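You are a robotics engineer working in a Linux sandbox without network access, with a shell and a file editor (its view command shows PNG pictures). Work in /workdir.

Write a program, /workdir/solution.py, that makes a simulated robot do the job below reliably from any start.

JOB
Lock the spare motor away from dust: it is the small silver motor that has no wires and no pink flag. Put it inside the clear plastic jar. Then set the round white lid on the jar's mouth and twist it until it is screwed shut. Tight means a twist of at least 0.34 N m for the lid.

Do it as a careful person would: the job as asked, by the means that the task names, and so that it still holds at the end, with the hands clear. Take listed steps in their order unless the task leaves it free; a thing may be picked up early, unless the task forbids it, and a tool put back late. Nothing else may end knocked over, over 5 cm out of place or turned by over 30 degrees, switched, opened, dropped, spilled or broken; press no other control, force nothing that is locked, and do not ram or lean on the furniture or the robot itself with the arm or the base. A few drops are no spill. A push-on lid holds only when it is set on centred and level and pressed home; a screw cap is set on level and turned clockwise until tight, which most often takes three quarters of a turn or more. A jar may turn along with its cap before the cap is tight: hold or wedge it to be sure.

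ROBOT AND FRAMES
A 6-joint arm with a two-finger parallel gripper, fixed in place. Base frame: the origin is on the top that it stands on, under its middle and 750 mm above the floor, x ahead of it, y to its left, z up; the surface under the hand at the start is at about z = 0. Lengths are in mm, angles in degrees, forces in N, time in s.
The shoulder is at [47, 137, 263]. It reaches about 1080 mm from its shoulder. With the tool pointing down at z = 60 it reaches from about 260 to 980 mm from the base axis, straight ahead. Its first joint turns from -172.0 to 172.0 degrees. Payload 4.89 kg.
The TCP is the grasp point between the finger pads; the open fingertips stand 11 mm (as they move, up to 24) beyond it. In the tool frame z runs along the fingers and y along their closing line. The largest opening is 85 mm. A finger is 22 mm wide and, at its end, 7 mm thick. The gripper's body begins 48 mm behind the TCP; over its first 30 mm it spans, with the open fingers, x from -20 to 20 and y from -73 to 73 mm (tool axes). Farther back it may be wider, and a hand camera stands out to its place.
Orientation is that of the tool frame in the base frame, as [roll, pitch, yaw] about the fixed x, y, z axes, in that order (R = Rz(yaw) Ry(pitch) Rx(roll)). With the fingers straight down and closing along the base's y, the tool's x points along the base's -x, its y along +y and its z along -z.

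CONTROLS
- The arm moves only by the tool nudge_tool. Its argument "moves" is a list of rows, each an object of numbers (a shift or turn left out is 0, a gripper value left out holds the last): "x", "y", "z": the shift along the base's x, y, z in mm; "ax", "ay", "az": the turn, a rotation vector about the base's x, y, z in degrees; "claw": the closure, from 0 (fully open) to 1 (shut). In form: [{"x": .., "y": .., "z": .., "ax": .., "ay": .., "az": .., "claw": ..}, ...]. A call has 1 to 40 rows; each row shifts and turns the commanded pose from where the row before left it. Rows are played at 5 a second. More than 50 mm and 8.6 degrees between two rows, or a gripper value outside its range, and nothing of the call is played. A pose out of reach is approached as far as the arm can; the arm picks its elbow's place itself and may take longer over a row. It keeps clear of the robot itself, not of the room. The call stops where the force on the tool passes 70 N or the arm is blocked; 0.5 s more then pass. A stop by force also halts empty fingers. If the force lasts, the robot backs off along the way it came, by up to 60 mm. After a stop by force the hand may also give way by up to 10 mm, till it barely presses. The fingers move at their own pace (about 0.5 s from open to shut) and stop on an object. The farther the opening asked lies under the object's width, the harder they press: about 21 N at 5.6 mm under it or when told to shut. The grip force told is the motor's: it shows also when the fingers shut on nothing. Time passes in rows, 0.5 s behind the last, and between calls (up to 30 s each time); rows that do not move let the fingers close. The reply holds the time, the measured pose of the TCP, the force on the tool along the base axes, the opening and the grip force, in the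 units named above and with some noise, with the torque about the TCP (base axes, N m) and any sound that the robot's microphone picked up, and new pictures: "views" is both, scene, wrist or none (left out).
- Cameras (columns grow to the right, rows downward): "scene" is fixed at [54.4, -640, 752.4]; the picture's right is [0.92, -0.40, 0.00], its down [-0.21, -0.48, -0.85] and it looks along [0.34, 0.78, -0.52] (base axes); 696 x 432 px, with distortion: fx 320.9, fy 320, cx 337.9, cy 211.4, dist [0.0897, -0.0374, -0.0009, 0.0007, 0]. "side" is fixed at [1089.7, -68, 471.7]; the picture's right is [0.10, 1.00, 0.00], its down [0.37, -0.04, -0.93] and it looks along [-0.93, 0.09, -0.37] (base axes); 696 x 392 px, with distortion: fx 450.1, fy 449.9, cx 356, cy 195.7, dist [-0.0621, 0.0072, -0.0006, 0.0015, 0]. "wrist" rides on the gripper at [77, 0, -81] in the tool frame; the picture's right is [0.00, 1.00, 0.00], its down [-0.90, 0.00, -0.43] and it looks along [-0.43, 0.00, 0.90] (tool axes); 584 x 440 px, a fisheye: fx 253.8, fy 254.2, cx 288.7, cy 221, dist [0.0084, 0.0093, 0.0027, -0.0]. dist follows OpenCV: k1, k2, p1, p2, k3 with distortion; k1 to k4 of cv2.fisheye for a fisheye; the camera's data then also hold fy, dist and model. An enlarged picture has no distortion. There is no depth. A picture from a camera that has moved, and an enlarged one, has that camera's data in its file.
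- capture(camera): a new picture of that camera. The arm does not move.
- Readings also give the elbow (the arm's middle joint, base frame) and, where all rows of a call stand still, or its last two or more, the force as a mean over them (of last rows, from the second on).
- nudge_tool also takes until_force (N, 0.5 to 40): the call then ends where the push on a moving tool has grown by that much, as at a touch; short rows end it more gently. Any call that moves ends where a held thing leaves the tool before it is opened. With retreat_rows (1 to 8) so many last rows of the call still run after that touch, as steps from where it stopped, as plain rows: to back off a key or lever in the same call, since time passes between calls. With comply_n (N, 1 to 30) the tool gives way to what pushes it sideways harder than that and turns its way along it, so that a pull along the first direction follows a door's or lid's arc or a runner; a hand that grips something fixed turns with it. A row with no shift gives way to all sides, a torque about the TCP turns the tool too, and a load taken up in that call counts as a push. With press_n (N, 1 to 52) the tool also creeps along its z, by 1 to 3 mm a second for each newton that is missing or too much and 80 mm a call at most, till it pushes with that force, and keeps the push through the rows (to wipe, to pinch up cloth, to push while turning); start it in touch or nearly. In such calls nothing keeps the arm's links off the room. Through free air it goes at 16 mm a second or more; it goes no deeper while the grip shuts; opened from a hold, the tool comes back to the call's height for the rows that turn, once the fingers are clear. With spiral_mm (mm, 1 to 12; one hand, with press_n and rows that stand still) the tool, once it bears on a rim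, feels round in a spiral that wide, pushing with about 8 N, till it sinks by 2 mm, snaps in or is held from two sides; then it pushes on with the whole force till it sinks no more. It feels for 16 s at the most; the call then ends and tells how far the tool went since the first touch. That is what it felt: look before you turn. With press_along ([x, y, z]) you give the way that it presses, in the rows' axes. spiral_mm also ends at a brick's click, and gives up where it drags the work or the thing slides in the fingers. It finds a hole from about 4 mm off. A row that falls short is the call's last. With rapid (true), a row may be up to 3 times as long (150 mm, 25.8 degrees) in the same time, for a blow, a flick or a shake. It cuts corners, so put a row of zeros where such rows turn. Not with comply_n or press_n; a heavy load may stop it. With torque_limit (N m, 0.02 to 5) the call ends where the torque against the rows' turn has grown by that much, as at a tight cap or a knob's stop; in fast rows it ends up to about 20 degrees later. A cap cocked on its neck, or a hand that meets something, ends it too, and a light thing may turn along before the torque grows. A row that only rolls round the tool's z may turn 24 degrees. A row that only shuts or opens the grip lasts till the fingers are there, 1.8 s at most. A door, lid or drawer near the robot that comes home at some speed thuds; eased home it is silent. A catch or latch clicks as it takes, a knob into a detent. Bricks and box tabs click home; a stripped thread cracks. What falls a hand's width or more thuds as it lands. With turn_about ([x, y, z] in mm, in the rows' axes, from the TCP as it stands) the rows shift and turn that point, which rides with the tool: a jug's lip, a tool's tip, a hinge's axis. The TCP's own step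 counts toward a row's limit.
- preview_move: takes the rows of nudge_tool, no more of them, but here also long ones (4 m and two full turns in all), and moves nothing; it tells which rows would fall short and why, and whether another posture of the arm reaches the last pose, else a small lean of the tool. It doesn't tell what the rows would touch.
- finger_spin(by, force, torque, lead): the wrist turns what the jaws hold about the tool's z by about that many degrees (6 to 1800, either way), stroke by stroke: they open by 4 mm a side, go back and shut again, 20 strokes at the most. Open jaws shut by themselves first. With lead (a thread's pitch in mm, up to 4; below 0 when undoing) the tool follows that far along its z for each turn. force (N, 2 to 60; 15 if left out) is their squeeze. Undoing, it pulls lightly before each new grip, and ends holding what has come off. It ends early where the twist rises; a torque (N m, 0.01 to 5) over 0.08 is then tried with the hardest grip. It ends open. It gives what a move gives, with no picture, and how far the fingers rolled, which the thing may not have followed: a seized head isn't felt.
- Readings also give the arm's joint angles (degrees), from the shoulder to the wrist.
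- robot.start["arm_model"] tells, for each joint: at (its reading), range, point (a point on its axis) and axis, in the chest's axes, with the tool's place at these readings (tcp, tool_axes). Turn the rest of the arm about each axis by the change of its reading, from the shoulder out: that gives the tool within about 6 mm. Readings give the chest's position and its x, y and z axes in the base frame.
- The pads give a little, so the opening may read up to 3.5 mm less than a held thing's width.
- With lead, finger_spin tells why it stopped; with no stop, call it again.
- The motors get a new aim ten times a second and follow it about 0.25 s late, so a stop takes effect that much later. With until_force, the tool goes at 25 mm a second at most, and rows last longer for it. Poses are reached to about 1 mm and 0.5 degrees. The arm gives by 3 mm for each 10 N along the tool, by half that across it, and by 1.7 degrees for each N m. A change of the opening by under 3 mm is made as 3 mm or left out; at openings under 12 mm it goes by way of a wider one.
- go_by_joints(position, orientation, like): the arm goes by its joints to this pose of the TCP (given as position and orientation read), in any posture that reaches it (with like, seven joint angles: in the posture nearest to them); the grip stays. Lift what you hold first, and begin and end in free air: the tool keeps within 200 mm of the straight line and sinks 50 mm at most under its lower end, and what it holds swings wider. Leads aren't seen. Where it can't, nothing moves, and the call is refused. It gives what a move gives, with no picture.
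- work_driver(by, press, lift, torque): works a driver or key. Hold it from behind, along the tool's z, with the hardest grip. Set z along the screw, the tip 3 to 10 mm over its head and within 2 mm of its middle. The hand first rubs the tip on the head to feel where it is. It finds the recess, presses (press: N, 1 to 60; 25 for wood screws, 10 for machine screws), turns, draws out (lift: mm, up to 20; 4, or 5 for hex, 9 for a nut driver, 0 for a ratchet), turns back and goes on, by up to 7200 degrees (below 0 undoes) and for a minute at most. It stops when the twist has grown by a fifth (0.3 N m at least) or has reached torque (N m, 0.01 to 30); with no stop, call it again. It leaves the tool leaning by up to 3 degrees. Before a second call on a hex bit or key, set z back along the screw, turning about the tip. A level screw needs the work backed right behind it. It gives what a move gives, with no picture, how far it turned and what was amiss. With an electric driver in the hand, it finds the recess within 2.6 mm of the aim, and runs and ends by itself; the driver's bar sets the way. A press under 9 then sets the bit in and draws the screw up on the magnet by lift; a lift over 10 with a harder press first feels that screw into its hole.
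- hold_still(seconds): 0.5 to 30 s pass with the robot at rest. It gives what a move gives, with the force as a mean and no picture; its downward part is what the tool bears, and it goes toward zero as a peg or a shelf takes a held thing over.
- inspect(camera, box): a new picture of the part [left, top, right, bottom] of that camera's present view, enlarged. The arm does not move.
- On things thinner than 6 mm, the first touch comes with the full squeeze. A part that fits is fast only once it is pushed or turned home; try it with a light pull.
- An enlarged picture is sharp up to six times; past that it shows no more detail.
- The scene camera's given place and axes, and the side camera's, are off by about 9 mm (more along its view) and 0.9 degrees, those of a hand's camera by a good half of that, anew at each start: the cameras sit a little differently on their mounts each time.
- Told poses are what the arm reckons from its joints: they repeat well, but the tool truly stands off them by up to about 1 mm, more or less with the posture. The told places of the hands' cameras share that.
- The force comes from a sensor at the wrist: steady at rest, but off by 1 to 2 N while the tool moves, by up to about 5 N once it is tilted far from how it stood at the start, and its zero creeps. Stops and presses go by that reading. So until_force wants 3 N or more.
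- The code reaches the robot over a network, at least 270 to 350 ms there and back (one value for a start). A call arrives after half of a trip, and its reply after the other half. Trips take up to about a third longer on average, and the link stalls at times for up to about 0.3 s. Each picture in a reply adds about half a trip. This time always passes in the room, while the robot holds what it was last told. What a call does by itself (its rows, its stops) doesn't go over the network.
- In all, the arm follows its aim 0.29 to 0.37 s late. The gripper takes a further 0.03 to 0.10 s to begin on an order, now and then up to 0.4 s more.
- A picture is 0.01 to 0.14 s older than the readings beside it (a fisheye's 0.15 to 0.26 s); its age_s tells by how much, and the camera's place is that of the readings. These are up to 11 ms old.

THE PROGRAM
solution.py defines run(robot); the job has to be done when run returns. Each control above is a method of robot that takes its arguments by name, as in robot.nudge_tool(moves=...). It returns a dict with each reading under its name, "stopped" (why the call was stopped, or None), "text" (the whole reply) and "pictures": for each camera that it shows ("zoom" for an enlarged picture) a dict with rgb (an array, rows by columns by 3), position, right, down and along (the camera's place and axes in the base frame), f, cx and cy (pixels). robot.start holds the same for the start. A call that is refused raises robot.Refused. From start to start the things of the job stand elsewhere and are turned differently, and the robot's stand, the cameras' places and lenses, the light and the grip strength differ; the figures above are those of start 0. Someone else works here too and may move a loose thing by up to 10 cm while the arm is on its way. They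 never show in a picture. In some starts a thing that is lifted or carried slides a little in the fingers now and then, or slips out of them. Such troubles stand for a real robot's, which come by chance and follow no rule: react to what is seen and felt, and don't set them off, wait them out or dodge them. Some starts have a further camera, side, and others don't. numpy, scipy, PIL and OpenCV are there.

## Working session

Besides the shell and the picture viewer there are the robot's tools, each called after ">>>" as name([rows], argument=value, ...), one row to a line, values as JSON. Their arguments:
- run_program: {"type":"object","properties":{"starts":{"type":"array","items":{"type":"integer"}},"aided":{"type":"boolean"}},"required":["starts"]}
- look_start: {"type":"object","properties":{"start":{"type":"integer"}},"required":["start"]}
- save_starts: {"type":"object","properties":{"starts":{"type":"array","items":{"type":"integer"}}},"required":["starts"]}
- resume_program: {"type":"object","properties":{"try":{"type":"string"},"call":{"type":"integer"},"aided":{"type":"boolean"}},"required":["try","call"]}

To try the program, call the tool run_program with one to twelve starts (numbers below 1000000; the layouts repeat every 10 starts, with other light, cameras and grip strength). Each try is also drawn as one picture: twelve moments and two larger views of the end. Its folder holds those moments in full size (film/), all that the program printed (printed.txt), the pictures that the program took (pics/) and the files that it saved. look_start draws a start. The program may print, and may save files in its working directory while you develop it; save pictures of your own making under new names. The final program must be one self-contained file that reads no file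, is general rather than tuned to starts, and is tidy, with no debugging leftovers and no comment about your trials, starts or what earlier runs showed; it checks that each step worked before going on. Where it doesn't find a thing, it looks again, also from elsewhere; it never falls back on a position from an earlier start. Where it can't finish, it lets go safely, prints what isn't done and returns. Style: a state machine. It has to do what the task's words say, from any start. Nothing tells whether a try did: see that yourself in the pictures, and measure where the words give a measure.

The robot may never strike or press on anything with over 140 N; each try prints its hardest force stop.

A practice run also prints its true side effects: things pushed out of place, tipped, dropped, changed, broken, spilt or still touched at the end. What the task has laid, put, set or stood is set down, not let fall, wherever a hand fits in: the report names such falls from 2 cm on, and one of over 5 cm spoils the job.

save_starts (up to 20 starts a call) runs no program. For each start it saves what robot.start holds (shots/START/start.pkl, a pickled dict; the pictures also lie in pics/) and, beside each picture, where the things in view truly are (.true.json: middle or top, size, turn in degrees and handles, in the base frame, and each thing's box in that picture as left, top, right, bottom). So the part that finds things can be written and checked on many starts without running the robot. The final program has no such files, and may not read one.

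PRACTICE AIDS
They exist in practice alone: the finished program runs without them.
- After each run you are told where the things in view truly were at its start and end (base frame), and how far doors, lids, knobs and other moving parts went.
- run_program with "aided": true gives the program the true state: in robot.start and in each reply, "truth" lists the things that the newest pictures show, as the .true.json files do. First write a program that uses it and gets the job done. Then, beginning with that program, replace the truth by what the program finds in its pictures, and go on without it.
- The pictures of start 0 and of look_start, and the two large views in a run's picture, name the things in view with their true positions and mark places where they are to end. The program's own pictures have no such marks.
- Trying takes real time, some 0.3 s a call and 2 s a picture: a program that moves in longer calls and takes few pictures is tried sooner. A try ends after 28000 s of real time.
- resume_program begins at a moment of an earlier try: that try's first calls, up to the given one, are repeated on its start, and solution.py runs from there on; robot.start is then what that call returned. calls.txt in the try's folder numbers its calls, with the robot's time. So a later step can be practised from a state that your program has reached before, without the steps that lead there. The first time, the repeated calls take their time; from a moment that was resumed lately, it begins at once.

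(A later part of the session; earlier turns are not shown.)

View /workdir/v/m_scene0.png

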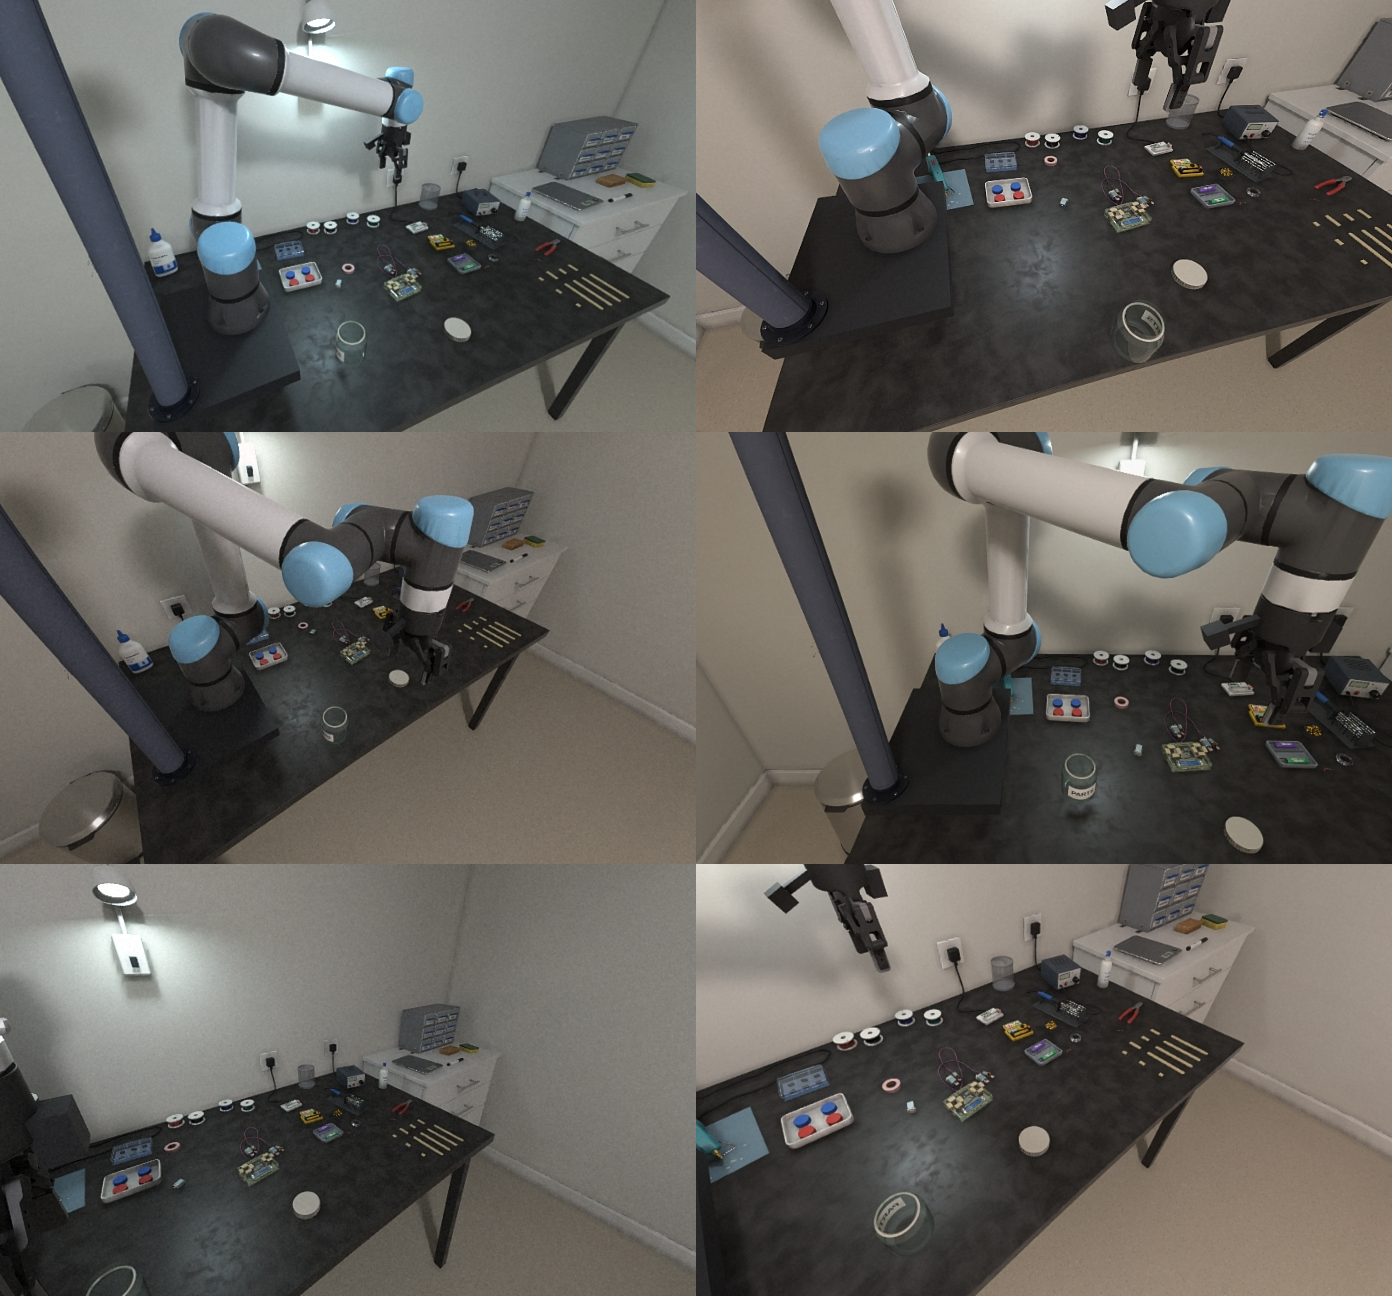

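View /workdir/v/m_scene1.png

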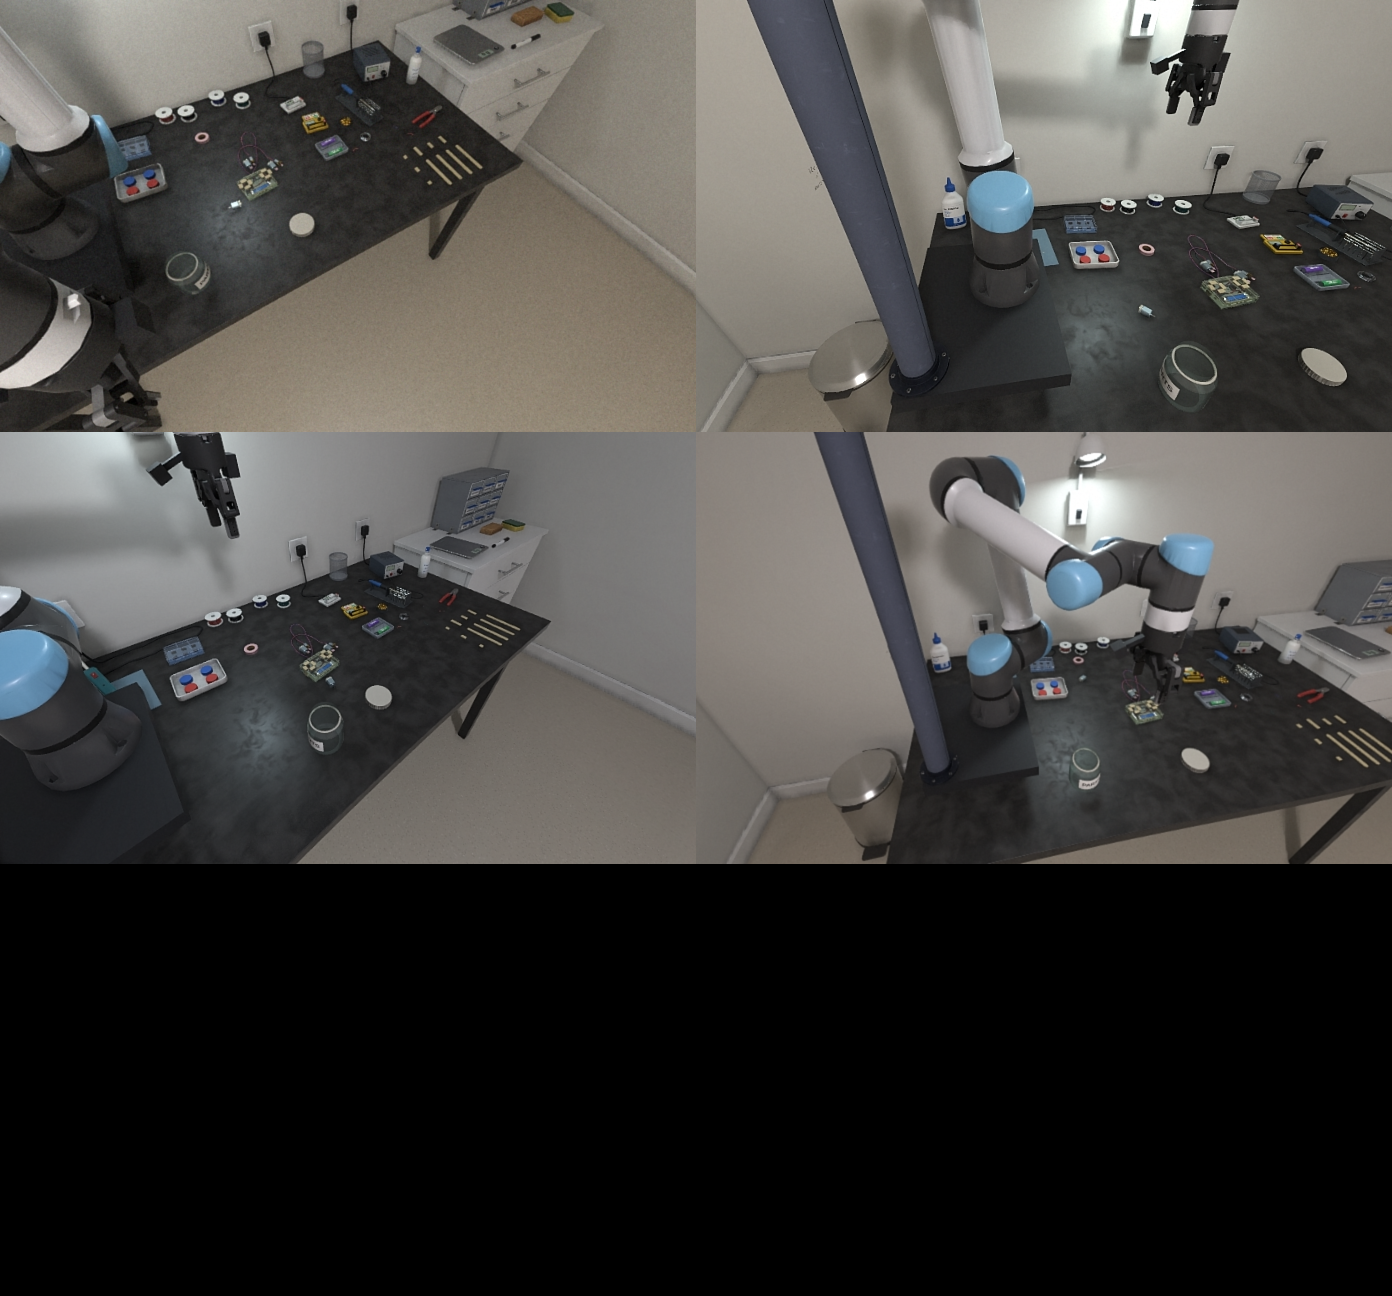

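View /workdir/v/m_wrist0.png

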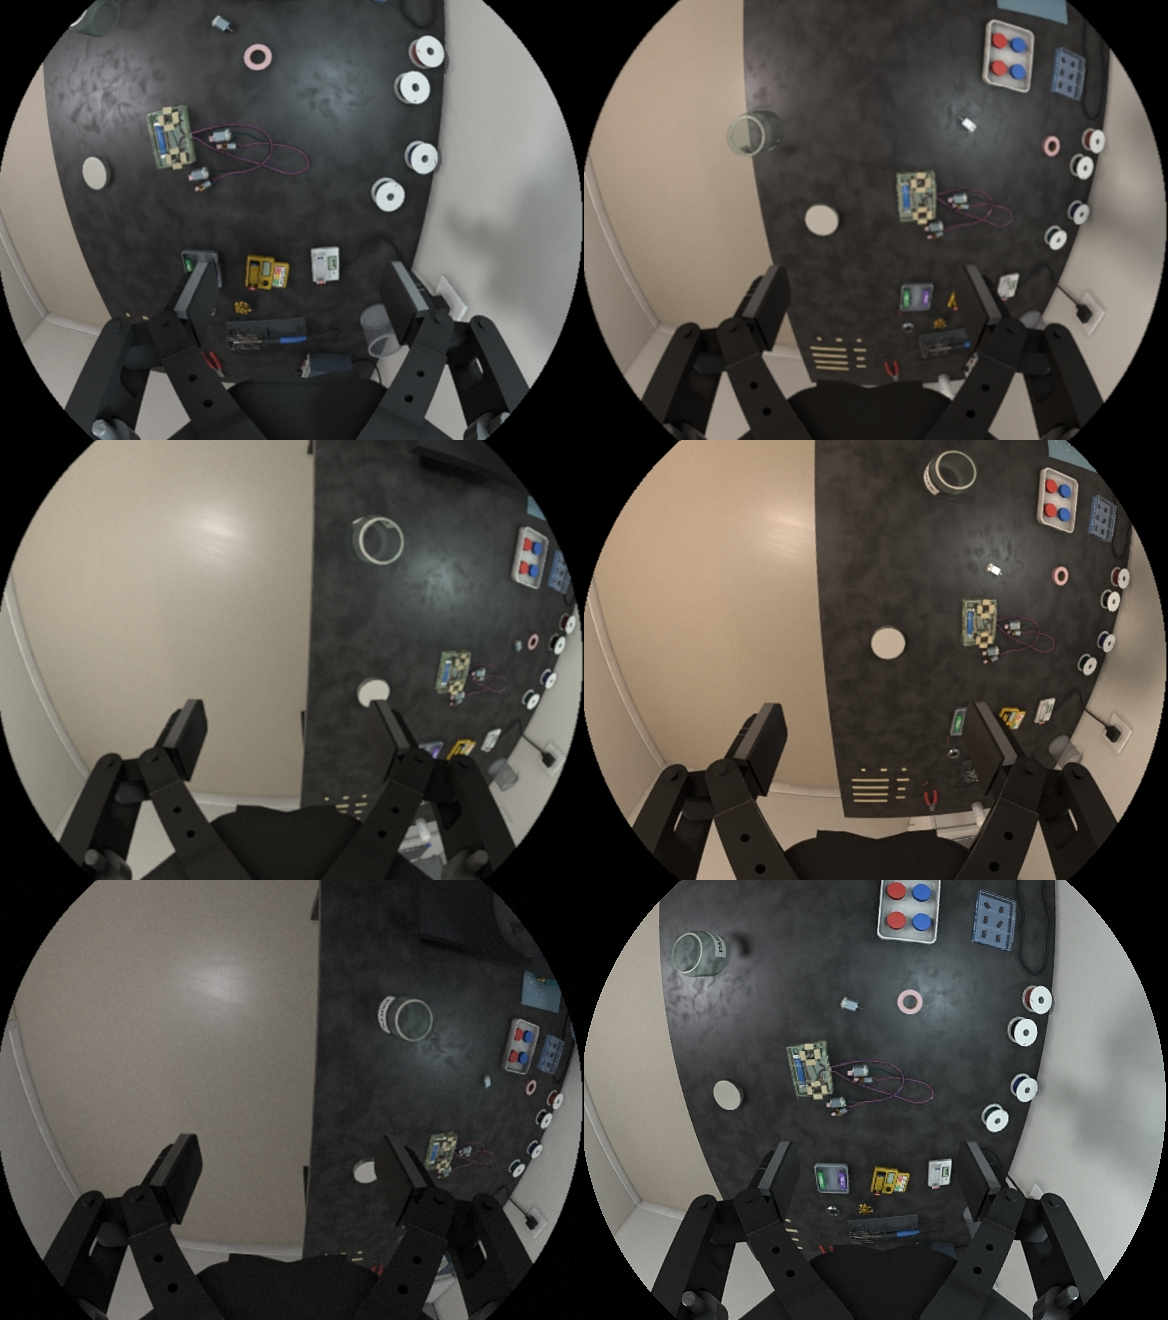

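```bash
cd /workdir; mkdir -p dev; cat > dev/base.py <<'EOF'
import numpy as np, cv2, pickle, time
from scipy.spatial.transform import Rotation as Rot

def rot_of(r): return Rot.from_euler('xyz', r['orientation'], degrees=True)
def down(yaw=0.0): return Rot.from_euler('xyz', [180, 0, 180 + yaw], degrees=True)

class Arm:
    def __init__(s, robot):
        s.robot = robot; s.last = robot.start; s.n = 0; s.truth = {}
        s.note(robot.start)
    def note(s, r):
        if 'position' in r: s.last = r
        tr = r.get('truth')
        if tr:
            for t in (tr['things'] if isinstance(tr, dict) and 'things' in tr else tr):
                if isinstance(t, dict): s.truth[t['name']] = t
        return r
    @property
    def p(s): return np.array(s.last['position'], float)
    @property
    def R(s): return rot_of(s.last)
    def show(s, tag=''):
        r = s.last
        print(tag, 't', r['time'], 'p', r['position'], 'o', r['orientation'], 'F', r['contact_force'], 'T', r['wrist_torque'], 'open', r['opening'], 'gf', r['grip_force'], 'j6', r['joint angles'][-1], 'stop', r['stopped'])
    def nudge(s, rows, **k): return s.note(s.robot.nudge_tool(moves=rows, **k))
    def rows(s, d, w, step=40, turn=8, claw=None):
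        n = int(max(1, np.ceil(np.linalg.norm(d) / step), np.ceil(np.linalg.norm(w) / turn)))
        row = dict(zip(('x', 'y', 'z', 'ax', 'ay', 'az'), map(float, np.r_[d, w] / n)))
        if claw is not None: row['claw'] = claw
        return [dict(row) for _ in range(n)]
    def go(s, p, R=None, step=40, claw=None, **k):
        w = np.zeros(3) if R is None else (R * s.R.inv()).as_rotvec(degrees=True)
        return s.nudge(s.rows(np.array(p, float) - s.p, w, step, claw=claw), **k)
    def claw(s, c): return s.nudge([{'claw': c}])
    def snap(s, tag, cam='wrist', box=None):
        r = s.note(s.robot.capture(camera=cam) if box is None else s.robot.inspect(camera=cam, box=[int(b) for b in box]))
        pic = list(r['pictures'].values())[0]
        s.n += 1
        pickle.dump(dict(pic=pic, last={k: v for k, v in s.last.items() if k != 'pictures'}, truth=s.truth, box=box), open(f'd{s.n:03d}_{tag}.pkl', 'wb'))
        return pic

def project(pic, P):
    d = np.atleast_2d(P) - pic['position']
    x, y, z = d @ pic['right'], d @ pic['down'], d @ pic['along']
    fy = pic.get('fy', pic['f'])
    if pic.get('model') == 'fisheye':
        r = np.hypot(x, y) + 1e-9; th = np.arctan2(r, z); k = pic['dist']
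        t = th * (1 + k[0]*th**2 + k[1]*th**4 + k[2]*th**6 + k[3]*th**8)
        u, v = t * x / r, t * y / r
    else:
        u, v = x / z, y / z
        if pic.get('model') == 'radial':
            k1, k2, p1, p2, k3 = pic['dist']; r2 = u*u + v*v; g = 1 + k1*r2 + k2*r2**2 + k3*r2**3
            u, v = u*g + 2*p1*u*v + p2*(r2 + 2*u*u), v*g + p1*(r2 + 2*v*v) + 2*p2*u*v
    return np.stack([pic['f'] * u + pic['cx'], fy * v + pic['cy']], -1)
EOF
cat dev/base.py > solution.py; cat >> solution.py <<'EOF'

def zoom(a, tag, P, half, cam='wrist'):
    pic = a.snap(tag + '_full', cam)
    u, v = project(pic, P)[0]
    return a.snap(tag + '_zoom', cam, [u - half, v - half * .75, u + half, v + half * .75])

def run(robot):
    a = Arm(robot)
    print(type(robot.start['truth']), str(robot.start['truth'])[:300])
    a.go([480, -60, 330], down()); a.show('survey')
    r = a.note(robot.capture(camera='wrist')); print(r['text'], list(r))
    a.snap('survey')
    m = np.array(a.truth['spare motor']['centre']); j = np.array(a.truth['parts jar']['centre'])
    L = np.array(a.truth['lid']['centre']) if 'lid' in a.truth else np.array([600, -210, 8.])
    a.go([m[0] + 20, m[1], 200]); a.go([m[0] + 20, m[1], 70]); a.show('motor')
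    z = zoom(a, 'motor', m, 50); print({k: (v if k != 'rgb' else v.shape) for k, v in z.items()})
    a.go([m[0], m[1], 220])
    a.go([j[0] + 40, j[1], 220]); a.go([j[0] + 40, j[1], 170]); a.show('jar')
    zoom(a, 'jar', j + [0, 0, 40], 110)
    zoom(a, 'jarside', j, 50, 'side')
    zoom(a, 'jarscene', j, 50, 'scene')
    a.go([L[0], L[1], 200]); a.go([L[0], L[1], 80]); a.show('lid')
    zoom(a, 'lid', L, 90)
    zoom(a, 'lidscene', L, 40, 'scene')
    a.go([L[0], L[1], 200])
    for c in (0.2, 0.5, 0.76, 1.0):
        a.claw(c); a.show(f'claw {c}')
        zoom(a, f'claw{c}', a.p - [0, 0, -20], 80, 'side')
    a.claw(0)
EOF
```

```text
(no output)
```

>>> run_program(starts=[0], aided=true)

```text
start 0: the program ran to its end; ended at 35 s after 36 calls; force stops 0; side effects: none; picture: runs/002_start0/film.png
truly, at the start (base frame, mm): spare motor middle [369.0, 73.0, 8.0], turned -39.0 degrees; parts jar middle [299.0, -161.0, 49.0], turned -100.0 degrees; green and black wire middle [587.0, 130.0, 3.0]; blue and red wire middle [588.0, 129.0, 3.0]; blue and red wire middle [574.0, 96.0, 3.0]; green and black wire middle [573.0, 94.0, 4.0]; far gear motor middle [572.0, 86.0, 5.0], turned 176.0 degrees; far small motor middle [554.0, 75.0, 8.0], turned -176.0 degrees; right pad forward key middle [583.0, 6.0, 25.0], slid to -0.0 (shut 0.0, open 2.0); near small motor middle [617.0, 31.0, 8.0], turned -172.0 degrees; near small motor flag middle [617.0, 26.0, 8.0], turned to -0.0 degrees (shut 0.0, open 360.0); right pad outer key middle [597.0, -7.0, 25.0], slid to -0.0 (shut 0.0, open 2.0); wire spool middle [650.0, 350.0, 14.0], turned 120.0 degrees; near gear motor middle [636.0, 37.0, 5.0], turned -154.0 degrees; right pad inner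 key middle [572.0, -9.0, 25.0], slid to -0.0 (shut 0.0, open 2.0); left pad forward key middle [517.0, -2.0, 25.0], slid to -0.0 (shut 0.0, open 2.0)
truly, at the end (base frame, mm): spare motor middle [369.0, 73.0, 8.0], turned -39.0 degrees; parts jar middle [299.0, -161.0, 49.0], turned -100.0 degrees; lid middle [600.0, -210.0, 8.0], turned 0.0 degrees; right pad reverse key middle [585.0, -22.0, 25.0], slid to -0.0 (shut 0.0, open 2.0); lithium cell middle [553.0, -40.0, 9.0], turned 6.0 degrees; left pad reverse key middle [519.0, -29.0, 25.0], slid to -0.0 (shut 0.0, open 2.0); remote control lid middle [550.0, -20.0, 20.0], turned to -0.0 degrees (shut 0.0, open 125.0); right pad inner key middle [572.0, -9.0, 25.0], slid to -0.0 (shut 0.0, open 2.0); right pad outer key middle [597.0, -7.0, 25.0], slid to -0.0 (shut 0.0, open 2.0); left pad inner key middle [532.0, -15.0, 25.0], slid to -0.0 (shut 0.0, open 2.0); remote control middle [551.0, -18.0, 10.0], turned 6.0 degrees; right pad forward key middle [583.0, 6.0, 25.0], slid to -0.0 (shut 0.0, open 2.0); left pad outer key middle [504.0, -16.0, 25.0], slid to -0.0 (shut 0.0, open 2.0); left pad forward key middle [517.0, -2.0, 25.0], slid to -0.0 (shut 0.0, open 2.0); near gear motor flag middle [646.0, 17.0, 5.0], turned to 0.0 degrees (shut 0.0, open 360.0); near small motor flag middle [617.0, 26.0, 8.0], turned to -0.0 degrees (shut 0.0, open 360.0)
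truly, parts that move: right pad forward key slides from 0 (shut) to 2 (open) mm: -0 at the start, -0 to -0 on the way, -0 at the end; near small motor flag turns from 0 (shut) to 360 (open) degrees: -0 at the start, -0 to -0 on the way, -0 at the end; right pad outer key slides from 0 (shut) to 2 (open) mm: -0 at the start, -0 to -0 on the way, -0 at the end; right pad inner key slides from 0 (shut) to 2 (open) mm: -0 at the start, -0 to -0 on the way, -0 at the end; left pad forward key slides from 0 (shut) to 2 (open) mm: -0 at the start, -0 to -0 on the way, -0 at the end; left pad outer key slides from 0 (shut) to 2 (open) mm: -0 at the start, -0 to -0 on the way, -0 at the end; left pad reverse key slides from 0 (shut) to 2 (open) mm: -0 at the start, -0 to -0 on the way, -0 at the end; left pad inner key slides from 0 (shut) to 2 (open) mm: -0 at the start, -0 to -0 on the way, -0 at the end
<class 'list'> [{'name': 'spare motor', 'centre': [369.0, 73.0, 8.0], 'size': [20.0, 29.0, 15.0], 'yaw': -39.0, 'tilt': 0, 'foot_top_z': [0.0, 15.0]}, {'name': 'parts jar', 'centre': [299.0, -161.0, 49.0], 'size': [80.0, 80.0, 98.0], 'yaw': -100.0, 'tilt': 0, 'foot_top_z': [0.0, 98.0]}, {'name': 'green and black w
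survey t 2.2 p [480.1, -59.8, 330.3] o [179.9, 0.2, 180.0] F [0.0, 0.6, 0.0] T [-0.1, 0.01, -0.01] open 85.3 gf 0.0 j6 -26.7 stop None
taken ['stopped', 'text', 'taken', 'truth', 'pictures']
motor t 7.1 p [388.9, 73.9, 70.4] o [-179.9, 0.0, -180.0] F [0.1, 0.1, 0.7] T [-0.02, 0.01, -0.01] open 85.3 gf 0.2 j6 -10.8 stop None
{'position': array([311.1,  73.5, 150.2]), 'right': array([-3.0e-04,  1.0e+00, -1.7e-03]), 'down': array([0.9017, 0.001 , 0.4324]), 'along': array([ 0.4324, -0.0015, -0.9017]), 'f': 1441.7, 'cx': 296.2, 'cy': 383.1, 'age_s': 0.175, 'rgb': (584, 584, 3)}
jar t 13.2 p [339.3, -160.8, 170.0] o [-179.9, 0.0, 180.0] F [0.1, 0.2, -0.2] T [-0.04, 0.01, 0.01] open 85.3 gf 0.1 j6 -54.5 stop None
lid t 20.0 p [599.9, -210.7, 80.6] o [-179.9, 0.0, 180.0] F [-0.3, 0.1, 0.0] T [-0.03, -0.04, 0.0] open 85.3 gf 0.0 j6 -34.7 stop None
claw 0.2 t 24.9 p [599.8, -209.3, 199.9] o [-179.9, 0.1, 180.0] F [-0.2, 0.0, -0.8] T [-0.01, -0.04, -0.01] open 68.0 gf 0.1 j6 -34.6 stop None
claw 0.5 t 27.2 p [599.8, -209.3, 199.9] o [-179.9, 0.1, 180.0] F [0.1, 0.0, -0.5] T [0.0, 0.0, -0.02] open 42.1 gf 0.1 j6 -34.6 stop None
claw 0.76 t 29.5 p [599.8, -209.3, 199.9] o [-179.9, 0.1, 180.0] F [-0.1, 0.2, -0.3] T [-0.03, -0.03, -0.02] open 20.0 gf 0.0 j6 -34.6 stop None
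claw 1.0 t 31.7 p [599.8, -209.3, 199.8] o [-179.9, 0.1, 180.0] F [0.3, -0.1, -0.3] T [0.0, 0.03, -0.02] open 0.0 gf 16.8 j6 -34.6 stop None
```

```bash
cd /workdir; ls runs/002_start0 runs/002_start0/pics; cat runs/002_start0/calls.txt | head -20; cat > dev/mont.py <<'EOF'
import sys, cv2, numpy as np, pickle
def load(f):
    if f.endswith('.pkl'): return cv2.cvtColor(pickle.load(open(f,'rb'))['pic']['rgb'], cv2.COLOR_RGB2BGR)
    return cv2.imread(f)
def mont(ims, cols, size):
    out=[]
    for i in ims:
        s=size/max(i.shape[:2]); i=cv2.resize(i,None,fx=s,fy=s,interpolation=cv2.INTER_AREA if s<1 else cv2.INTER_CUBIC)
        out.append(i)
    h=max(i.shape[0] for i in out); w=max(i.shape[1] for i in out)
    out=[cv2.copyMakeBorder(i,0,h-i.shape[0],0,w-i.shape[1],0) for i in out]
    while len(out)%cols: out.append(np.zeros_like(out[0]))
    return np.vstack([np.hstack(out[i:i+cols]) for i in range(0,len(out),cols)])
if __name__=='__main__':
    cv2.imwrite(sys.argv[1], mont([load(f) for f in sys.argv[4:]], int(sys.argv[2]), int(sys.argv[3])))
EOF
cd runs/002_start0; python3 ../../dev/mont.py ../../v/a.png 3 500 *survey.pkl *motor_zoom.pkl *jar_zoom.pkl *jarside_zoom.pkl *jarscene_zoom.pkl *lid_zoom.pkl *lidscene_zoom.pkl *claw0.76_zoom.pkl *claw1.0_zoom.pkl
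```

```text
runs/002_start0:
calls.txt
d001_survey.pkl
d002_motor_full.pkl
d003_motor_zoom.pkl
d004_jar_full.pkl
d005_jar_zoom.pkl
d006_jarside_full.pkl
d007_jarside_zoom.pkl
d008_jarscene_full.pkl
d009_jarscene_zoom.pkl
d010_lid_full.pkl
d011_lid_zoom.pkl
d012_lidscene_full.pkl
d013_lidscene_zoom.pkl
d014_claw0.2_full.pkl
d015_claw0.2_zoom.pkl
d016_claw0.5_full.pkl
d017_claw0.5_zoom.pkl
d018_claw0.76_full.pkl
d019_claw0.76_zoom.pkl
d020_claw1.0_full.pkl
d021_claw1.0_zoom.pkl
film
film.png
pics
printed.txt
solution.py

runs/002_start0/pics:
000_scene.json
000_scene.png
000_side.json
000_side.png
000_wrist.json
000_wrist.png
002_wrist.json
002_wrist.png
003_wrist.json
003_wrist.png
007_wrist.json
007_wrist.png
008_zoom.json
008_zoom.png
013_wrist.json
013_wrist.png
014_zoom.json
014_zoom.png
015_side.json
015_side.png
016_zoom.json
016_zoom.png
017_scene.json
017_scene.png
018_zoom.json
018_zoom.png
021_wrist.json
021_wrist.png
022_zoom.json
022_zoom.png
024_scene.json
024_scene.png
025_zoom.json
025_zoom.png
028_side.json
028_side.png
029_zoom.json
029_zoom.png
032_side.json
032_side.png
033_zoom.json
033_zoom.png
035_side.json
035_side.png
036_zoom.json
036_zoom.png
038_side.json
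038_side.png
039_zoom.json
039_zoom.png
1 2.2 s nudge_tool
2 2.6 s capture
3 3.0 s capture
4 5.3 s nudge_tool
5 7.1 s nudge_tool
6 7.4 s capture
7 7.9 s inspect
8 9.8 s nudge_tool
9 11.9 s nudge_tool
10 13.2 s nudge_tool
11 13.6 s capture
12 14.1 s inspect
13 14.5 s capture
14 15.0 s inspect
15 15.5 s capture
16 15.9 s inspect
17 18.4 s nudge_tool
18 20.0 s nudge_tool
19 20.4 s capture
20 20.8 s inspect
```

View /workdir/v/a.png

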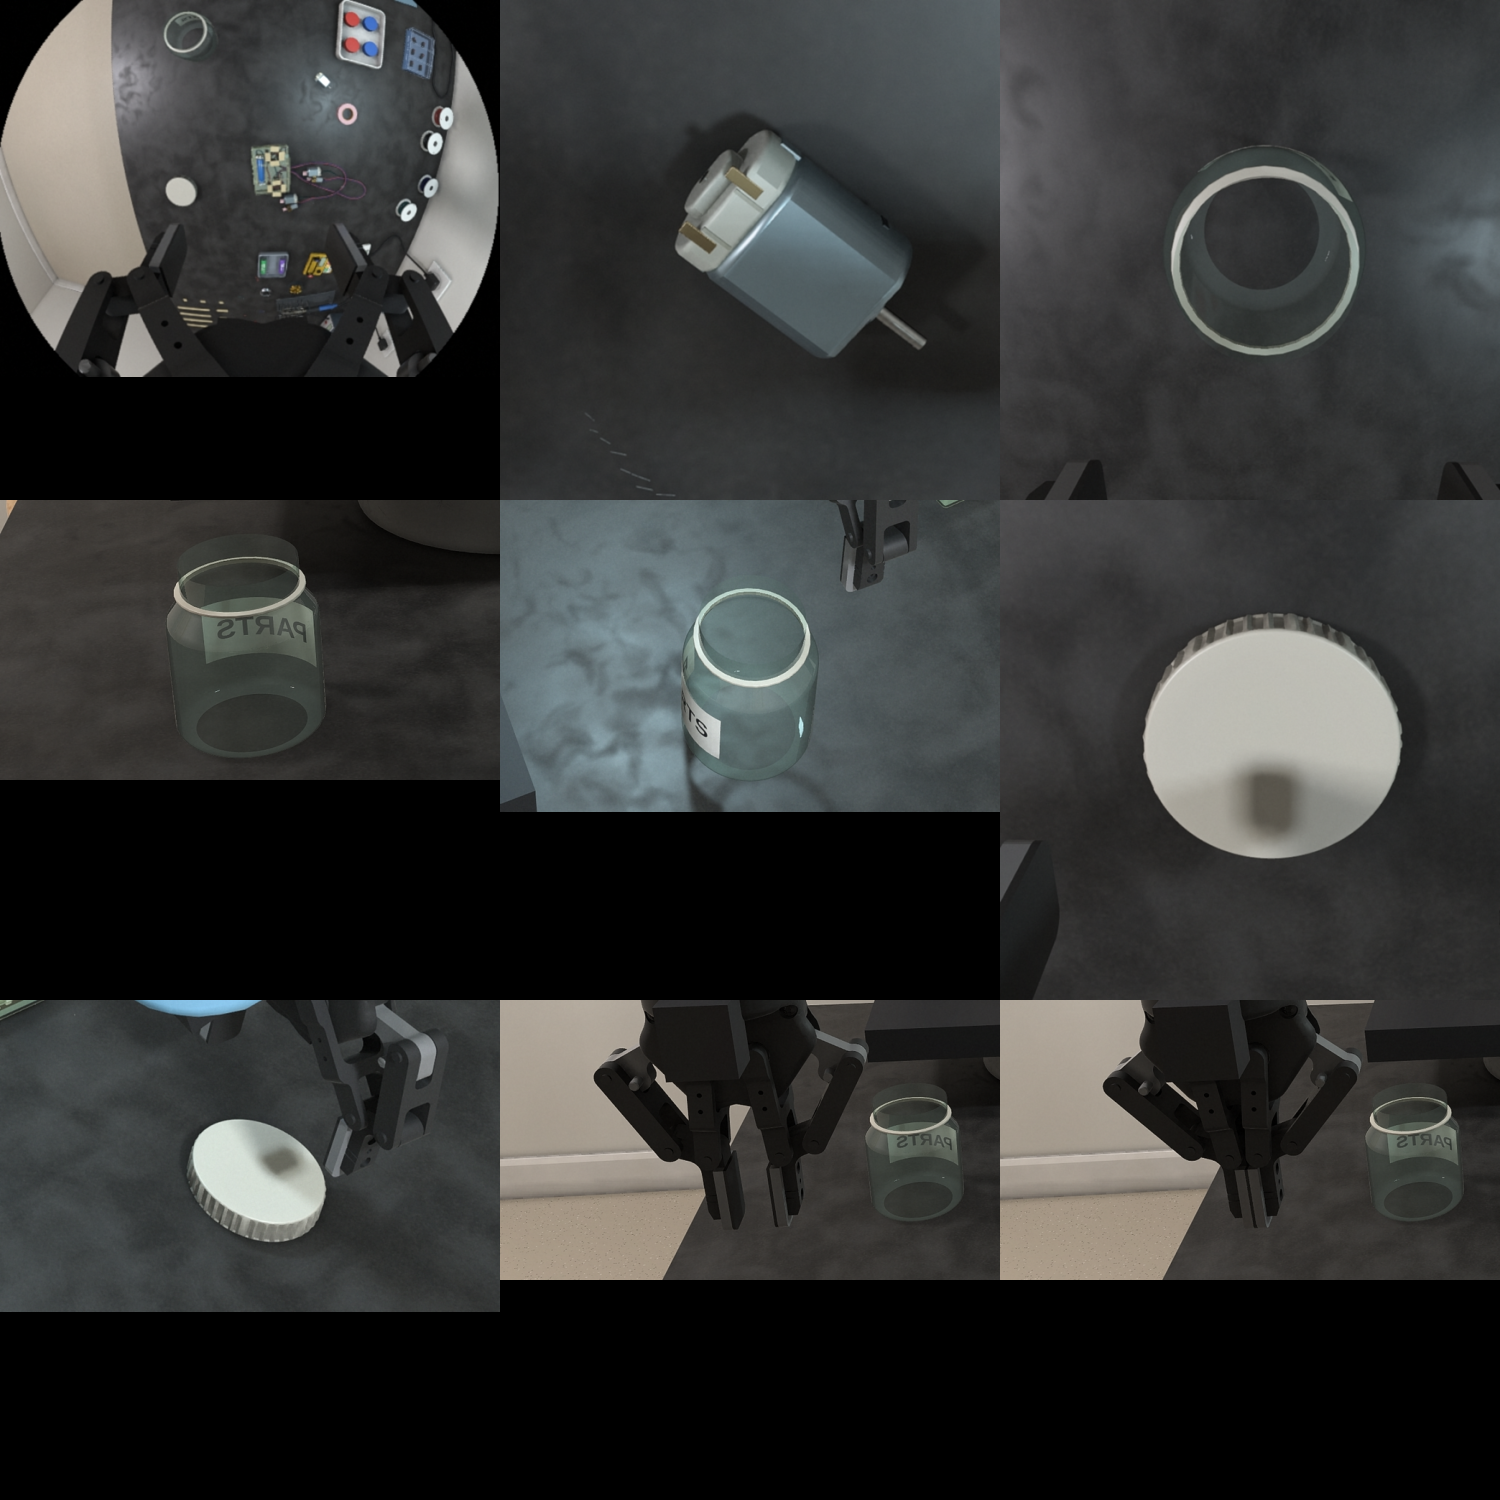

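```bash
cd /workdir; cat dev/base.py > solution.py; cat >> solution.py <<'EOF'

def zoom(a, tag, P, half, cam='wrist'):
    pic = a.robot.start['pictures'][cam] if cam != 'wrist' else a.snap(tag + '_full', cam)
    u, v = project(pic, P)[0]
    return a.snap(tag + '_zoom', cam, [u - half, v - half * .75, u + half, v + half * .75])
def cl(w): return float(np.clip(1 - w / 85., 0, 1))
def run(robot):
    a = Arm(robot)
    m = np.array([369., 73, 8]); j = np.array([299., -161, 49]); L = np.array([600, -210, 8.])
    a.go([m[0], m[1], 120], down(51), claw=cl(45)); a.go([m[0], m[1], 45], down(51)); a.show('over')
    a.go([m[0], m[1], 15], until_force=4); a.show('touch'); print(a.last['text'])
    a.go([m[0], m[1], 31]); a.show('up')
    a.claw(1); a.show('grip')
    a.go([m[0], m[1], 180]); a.show('lift')
    zoom(a, 'held', a.p - [0, 0, 20], 70)
    a.go([j[0], j[1], 180], down(0)); a.go([j[0], j[1], 135], down(0)); a.show('over jar')
    a.snap('overjar')
    a.go([j[0], j[1], 50], until_force=4); a.show('in jar')
    zoom(a, 'injar', j + [0, 0, 30], 50, 'side')
    a.go(a.p + [0, 0, 5]); a.show('backed')
    a.claw(cl(25)); a.show('released'); print(a.last['text'])
    zoom(a, 'injar2', j + [0, 0, 30], 50, 'side')
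    a.go([j[0], j[1], 180]); a.snap('after')
    a.go([L[0], L[1], 150], down(0), claw=0); a.go([L[0], L[1], 20]); a.show('at lid')
    a.claw(1); a.show('lid grip')
    a.go([L[0], L[1], 160]); a.snap('lidheld')
    a.go([j[0], j[1], 160], down(90)); a.go([j[0], j[1], 125], down(90)); a.show('lid over')
    a.go([j[0], j[1], 95], until_force=5); a.show('lid on'); print(a.last['text'])
    zoom(a, 'lidon', j + [0, 0, 30], 50, 'side')
EOF
```

```text
(no output)
```

>>> run_program(starts=[0], aided=true)

```text
start 0: the program ran to its end; ended at 41 s after 27 calls; force stops 0; side effects: scrap jar/cap is still touched; picture: runs/003_start0/film.png
truly, at the start (base frame, mm): spare motor middle [369.0, 73.0, 8.0], turned -39.0 degrees; parts jar middle [299.0, -161.0, 49.0], turned -100.0 degrees; green and black wire middle [587.0, 130.0, 3.0]; blue and red wire middle [588.0, 129.0, 3.0]; blue and red wire middle [574.0, 96.0, 3.0]; green and black wire middle [573.0, 94.0, 4.0]; far gear motor middle [572.0, 86.0, 5.0], turned 176.0 degrees; far small motor middle [554.0, 75.0, 8.0], turned -176.0 degrees; right pad forward key middle [583.0, 6.0, 25.0], slid to -0.0 (shut 0.0, open 2.0); near small motor middle [617.0, 31.0, 8.0], turned -172.0 degrees; near small motor flag middle [617.0, 26.0, 8.0], turned to -0.0 degrees (shut 0.0, open 360.0); right pad outer key middle [597.0, -7.0, 25.0], slid to -0.0 (shut 0.0, open 2.0); wire spool middle [650.0, 350.0, 14.0], turned 120.0 degrees; near gear motor middle [636.0, 37.0, 5.0], turned -154.0 degrees; right pad inner key middle [572.0, -9.0, 25.0], slid to -0.0 (shut 0.0, open 2.0); left pad forward key middle [517.0, -2.0, 25.0], slid to -0.0 (shut 0.0, open 2.0)
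truly, at the end (base frame, mm): spare motor middle [299.0, -159.0, 12.0], turned -91.0 degrees; parts jar middle [299.0, -159.0, 49.0], turned -101.0 degrees; lid middle [299.0, -159.0, 97.0], turned 90.0 degrees; spare motor shaft middle [317.0, -159.0, 12.0], turned to 0.0 degrees (shut 0.0, open 360.0); left pad outer key middle [504.0, -16.0, 25.0], slid to -0.0 (shut 0.0, open 2.0); left pad reverse key middle [519.0, -29.0, 25.0], slid to -0.0 (shut 0.0, open 2.0); left pad forward key middle [517.0, -2.0, 25.0], slid to -0.0 (shut 0.0, open 2.0); left pad inner key middle [532.0, -15.0, 25.0], slid to -0.0 (shut 0.0, open 2.0); lithium cell middle [553.0, -40.0, 9.0], turned 6.0 degrees; remote control lid middle [550.0, -20.0, 20.0], turned to -0.0 degrees (shut 0.0, open 125.0); bottle cap middle [291.0, 130.0, 10.0], turned 30.0 degrees; remote control middle [551.0, -18.0, 10.0], turned 6.0 degrees; bottle cap middle [237.0, 130.0, 10.0], turned 0.0 degrees; right pad inner key middle [572.0, -9.0, 25.0], slid to -0.0 (shut 0.0, open 2.0); right pad reverse key middle [585.0, -22.0, 25.0], slid to -0.0 (shut 0.0, open 2.0); parts tray middle [265.0, 150.0, 11.0], turned -4.0 degrees
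truly, parts that move: right pad forward key slides from 0 (shut) to 2 (open) mm: -0 at the start, -0 to -0 on the way, -0 at the end; near small motor flag turns from 0 (shut) to 360 (open) degrees: -0 at the start, -0 to -0 on the way, -0 at the end; right pad outer key slides from 0 (shut) to 2 (open) mm: -0 at the start, -0 to -0 on the way, -0 at the end; right pad inner key slides from 0 (shut) to 2 (open) mm: -0 at the start, -0 to -0 on the way, -0 at the end; left pad forward key slides from 0 (shut) to 2 (open) mm: -0 at the start, -0 to -0 on the way, -0 at the end; left pad outer key slides from 0 (shut) to 2 (open) mm: -0 at the start, -0 to -0 on the way, -0 at the end; left pad reverse key slides from 0 (shut) to 2 (open) mm: -0 at the start, -0 to -0 on the way, -0 at the end; left pad inner key slides from 0 (shut) to 2 (open) mm: -0 at the start, -0 to -0 on the way, -0 at the end
T [-0.04, -0.05, 0.0] open 20.0 gf 20.7 j6 -63.1 stop None
over jar t 15.6 p [299.1, -161.0, 135.9] o [180.0, -0.2, -179.8] F [0.2, 0.1, 0.1] T [-0.01, 0.04, 0.0] open 20.0 gf 21.1 j6 -61.6 stop None
in jar t 19.4 p [299.7, -161.5, 83.1] o [180.0, -0.2, -179.9] F [0.2, -1.1, 2.7] T [0.02, 0.0, 0.01] open 20.0 gf 20.8 j6 -61.6 stop stopped in row 3: the force on the tool changed by as much as was asked; the commanded pose now lies on the row's line, as far along as the tool got
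backed t 21.1 p [299.2, -161.2, 87.8] o [179.9, -0.2, -179.8] F [0.2, 0.0, -0.9] T [0.0, 0.04, -0.02] open 20.0 gf 21.1 j6 -61.6 stop None
released t 22.5 p [299.3, -161.3, 87.8] o [179.9, -0.2, -179.8] F [-0.1, 0.0, -0.4] T [0.01, 0.0, -0.02] open 24.3 gf 0.1 j6 -61.7 stop None
time: 22.5
position: [299.3, -161.3, 87.8]
orientation: [179.9, -0.2, -179.8]
contact_force: [-0.1, 0.0, -0.4]
mean force: [-0.12, 0.25, -0.46]
wrist_torque: [0.01, 0.0, -0.02]
opening: 24.3
grip_force: 0.1
joint angles: [-61.5, -0.5, 0.0, 156.4, 155.7, 90.1, -61.7]
elbow: [65.0, 5.9, 688.0]
joints allow a turn about the tool's z of: [230.0, -110.0]
chest position: [0.1, 0.1, 262.9]
chest axes: [[1.0, 0.0, 0.0], [0.0, 1.0, 0.0], [0.0, 0.0, 1.0]]
at lid t 29.4 p [599.6, -210.9, 20.0] o [179.9, -0.2, -179.9] F [-0.2, 0.4, 0.3] T [-0.06, -0.03, -0.01] open 84.8 gf 0.1 j6 -34.8 stop None
lid grip t 31.4 p [599.6, -211.0, 20.2] o [-180.0, -0.2, -179.9] F [-0.3, 0.3, -0.2] T [-0.03, -0.04, 0.01] open 67.2 gf 21.5 j6 -34.8 stop None
lid over t 38.2 p [298.8, -161.0, 125.3] o [-180.0, -0.1, -89.9] F [0.0, 0.0, 0.2] T [-0.02, -0.01, 0.0] open 67.2 gf 20.6 j6 -151.8 stop None
lid on t 40.1 p [299.3, -161.3, 109.6] o [-180.0, -0.2, -89.9] F [-0.5, 0.3, 3.6] T [-0.08, -0.01, -0.01] open 67.2 gf 20.7 j6 -151.7 stop stopped in row 1: the force on the tool changed by as much as was asked; the commanded pose now lies on the row's line, as far along as the tool got
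time: 40.1
position: [299.3, -161.3, 109.6]
orientation: [-180.0, -0.2, -89.9]
contact_force: [-0.5, 0.3, 3.6]
wrist_torque: [-0.08, -0.01, -0.01]
opening: 67.2
grip_force: 20.7
joint angles: [-61.6, -6.9, 0.0, 155.2, 148.5, 90.1, -151.7]
elbow: [41.9, 47.8, 685.0]
joints allow a turn about the tool's z of: [320.0, -20.0]
chest position: [0.1, 0.1, 262.9]
chest axes: [[1.0, 0.0, 0.0], [0.0, 1.0, 0.0], [0.0, 0.0, 1.0]]
stopped in row 1: the force on the tool changed by as much as was asked; the commanded pose now lies on the row's line, as far along as the tool got
```

```bash
cd /workdir/runs/003_start0; head -28 printed.txt | cut -c1-220; python3 ../../dev/mont.py ../../v/a.png 3 500 *held_zoom.pkl *overjar.pkl *injar_zoom.pkl *injar2_zoom.pkl *after.pkl *lidheld.pkl *lidon_zoom.pkl; cat calls.txt | tail -8
```

```text
over t 4.0 p [369.1, 72.6, 45.1] o [179.8, -0.2, -129.1] F [0.3, -0.3, 0.1] T [0.05, 0.04, 0.0] open 45.1 gf 0.0 j6 -62.6 stop None
touch t 6.2 p [369.7, 73.0, 22.1] o [179.9, -0.1, -129.1] F [0.1, 0.8, 1.4] T [-0.06, 0.0, 0.01] open 45.1 gf 0.0 j6 -62.5 stop stopped in row 1: the force on the tool changed by as much as was asked; the commanded pose 
time: 6.2
position: [369.7, 73.0, 22.1]
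orientation: [179.9, -0.1, -129.1]
contact_force: [0.1, 0.8, 1.4]
wrist_torque: [-0.06, 0.0, 0.01]
opening: 45.1
grip_force: 0.0
joint angles: [-11.6, 22.6, 0.0, 153.6, 176.1, 90.0, -62.5]
elbow: [220.9, -26.1, 654.8]
joints allow a turn about the tool's z of: [230.0, -110.0]
chest position: [0.1, 0.1, 262.9]
chest axes: [[1.0, 0.0, 0.0], [0.0, 1.0, 0.0], [0.0, 0.0, 1.0]]
stopped in row 1: the force on the tool changed by as much as was asked; the commanded pose now lies on the row's line, as far along as the tool got
up t 7.4 p [369.0, 73.3, 30.5] o [180.0, 0.0, -128.8] F [0.2, 0.3, -0.7] T [-0.05, 0.03, 0.0] open 45.1 gf 0.1 j6 -62.8 stop None
grip t 8.9 p [369.1, 73.3, 30.4] o [-180.0, 0.0, -128.6] F [0.0, 0.7, 0.3] T [-0.09, 0.01, -0.01] open 20.0 gf 21.2 j6 -63.0 stop None
lift t 10.9 p [368.3, 72.8, 180.8] o [-180.0, -0.1, -128.6] F [-0.4, 0.2, -0.2] T [-0.04, -0.05, 0.0] open 20.0 gf 20.7 j6 -63.1 stop None
over jar t 15.6 p [299.1, -161.0, 135.9] o [180.0, -0.2, -179.8] F [0.2, 0.1, 0.1] T [-0.01, 0.04, 0.0] open 20.0 gf 21.1 j6 -61.6 stop None
in jar t 19.4 p [299.7, -161.5, 83.1] o [180.0, -0.2, -179.9] F [0.2, -1.1, 2.7] T [0.02, 0.0, 0.01] open 20.0 gf 20.8 j6 -61.6 stop stopped in row 3: the force on the tool changed by as much as was asked; the commanded 
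backed t 21.1 p [299.2, -161.2, 87.8] o [179.9, -0.2, -179.8] F [0.2, 0.0, -0.9] T [0.0, 0.04, -0.02] open 20.0 gf 21.1 j6 -61.6 stop None
released t 22.5 p [299.3, -161.3, 87.8] o [179.9, -0.2, -179.8] F [-0.1, 0.0, -0.4] T [0.01, 0.0, -0.02] open 24.3 gf 0.1 j6 -61.7 stop None
time: 22.5
position: [299.3, -161.3, 87.8]
orientation: [179.9, -0.2, -179.8]
contact_force: [-0.1, 0.0, -0.4]
mean force: [-0.12, 0.25, -0.46]
wrist_torque: [0.01, 0.0, -0.02]
20 29.4 s nudge_tool
21 31.4 s nudge_tool
22 33.2 s nudge_tool
23 33.5 s capture
24 37.0 s nudge_tool
25 38.2 s nudge_tool
26 40.1 s nudge_tool
27 40.4 s inspect
```

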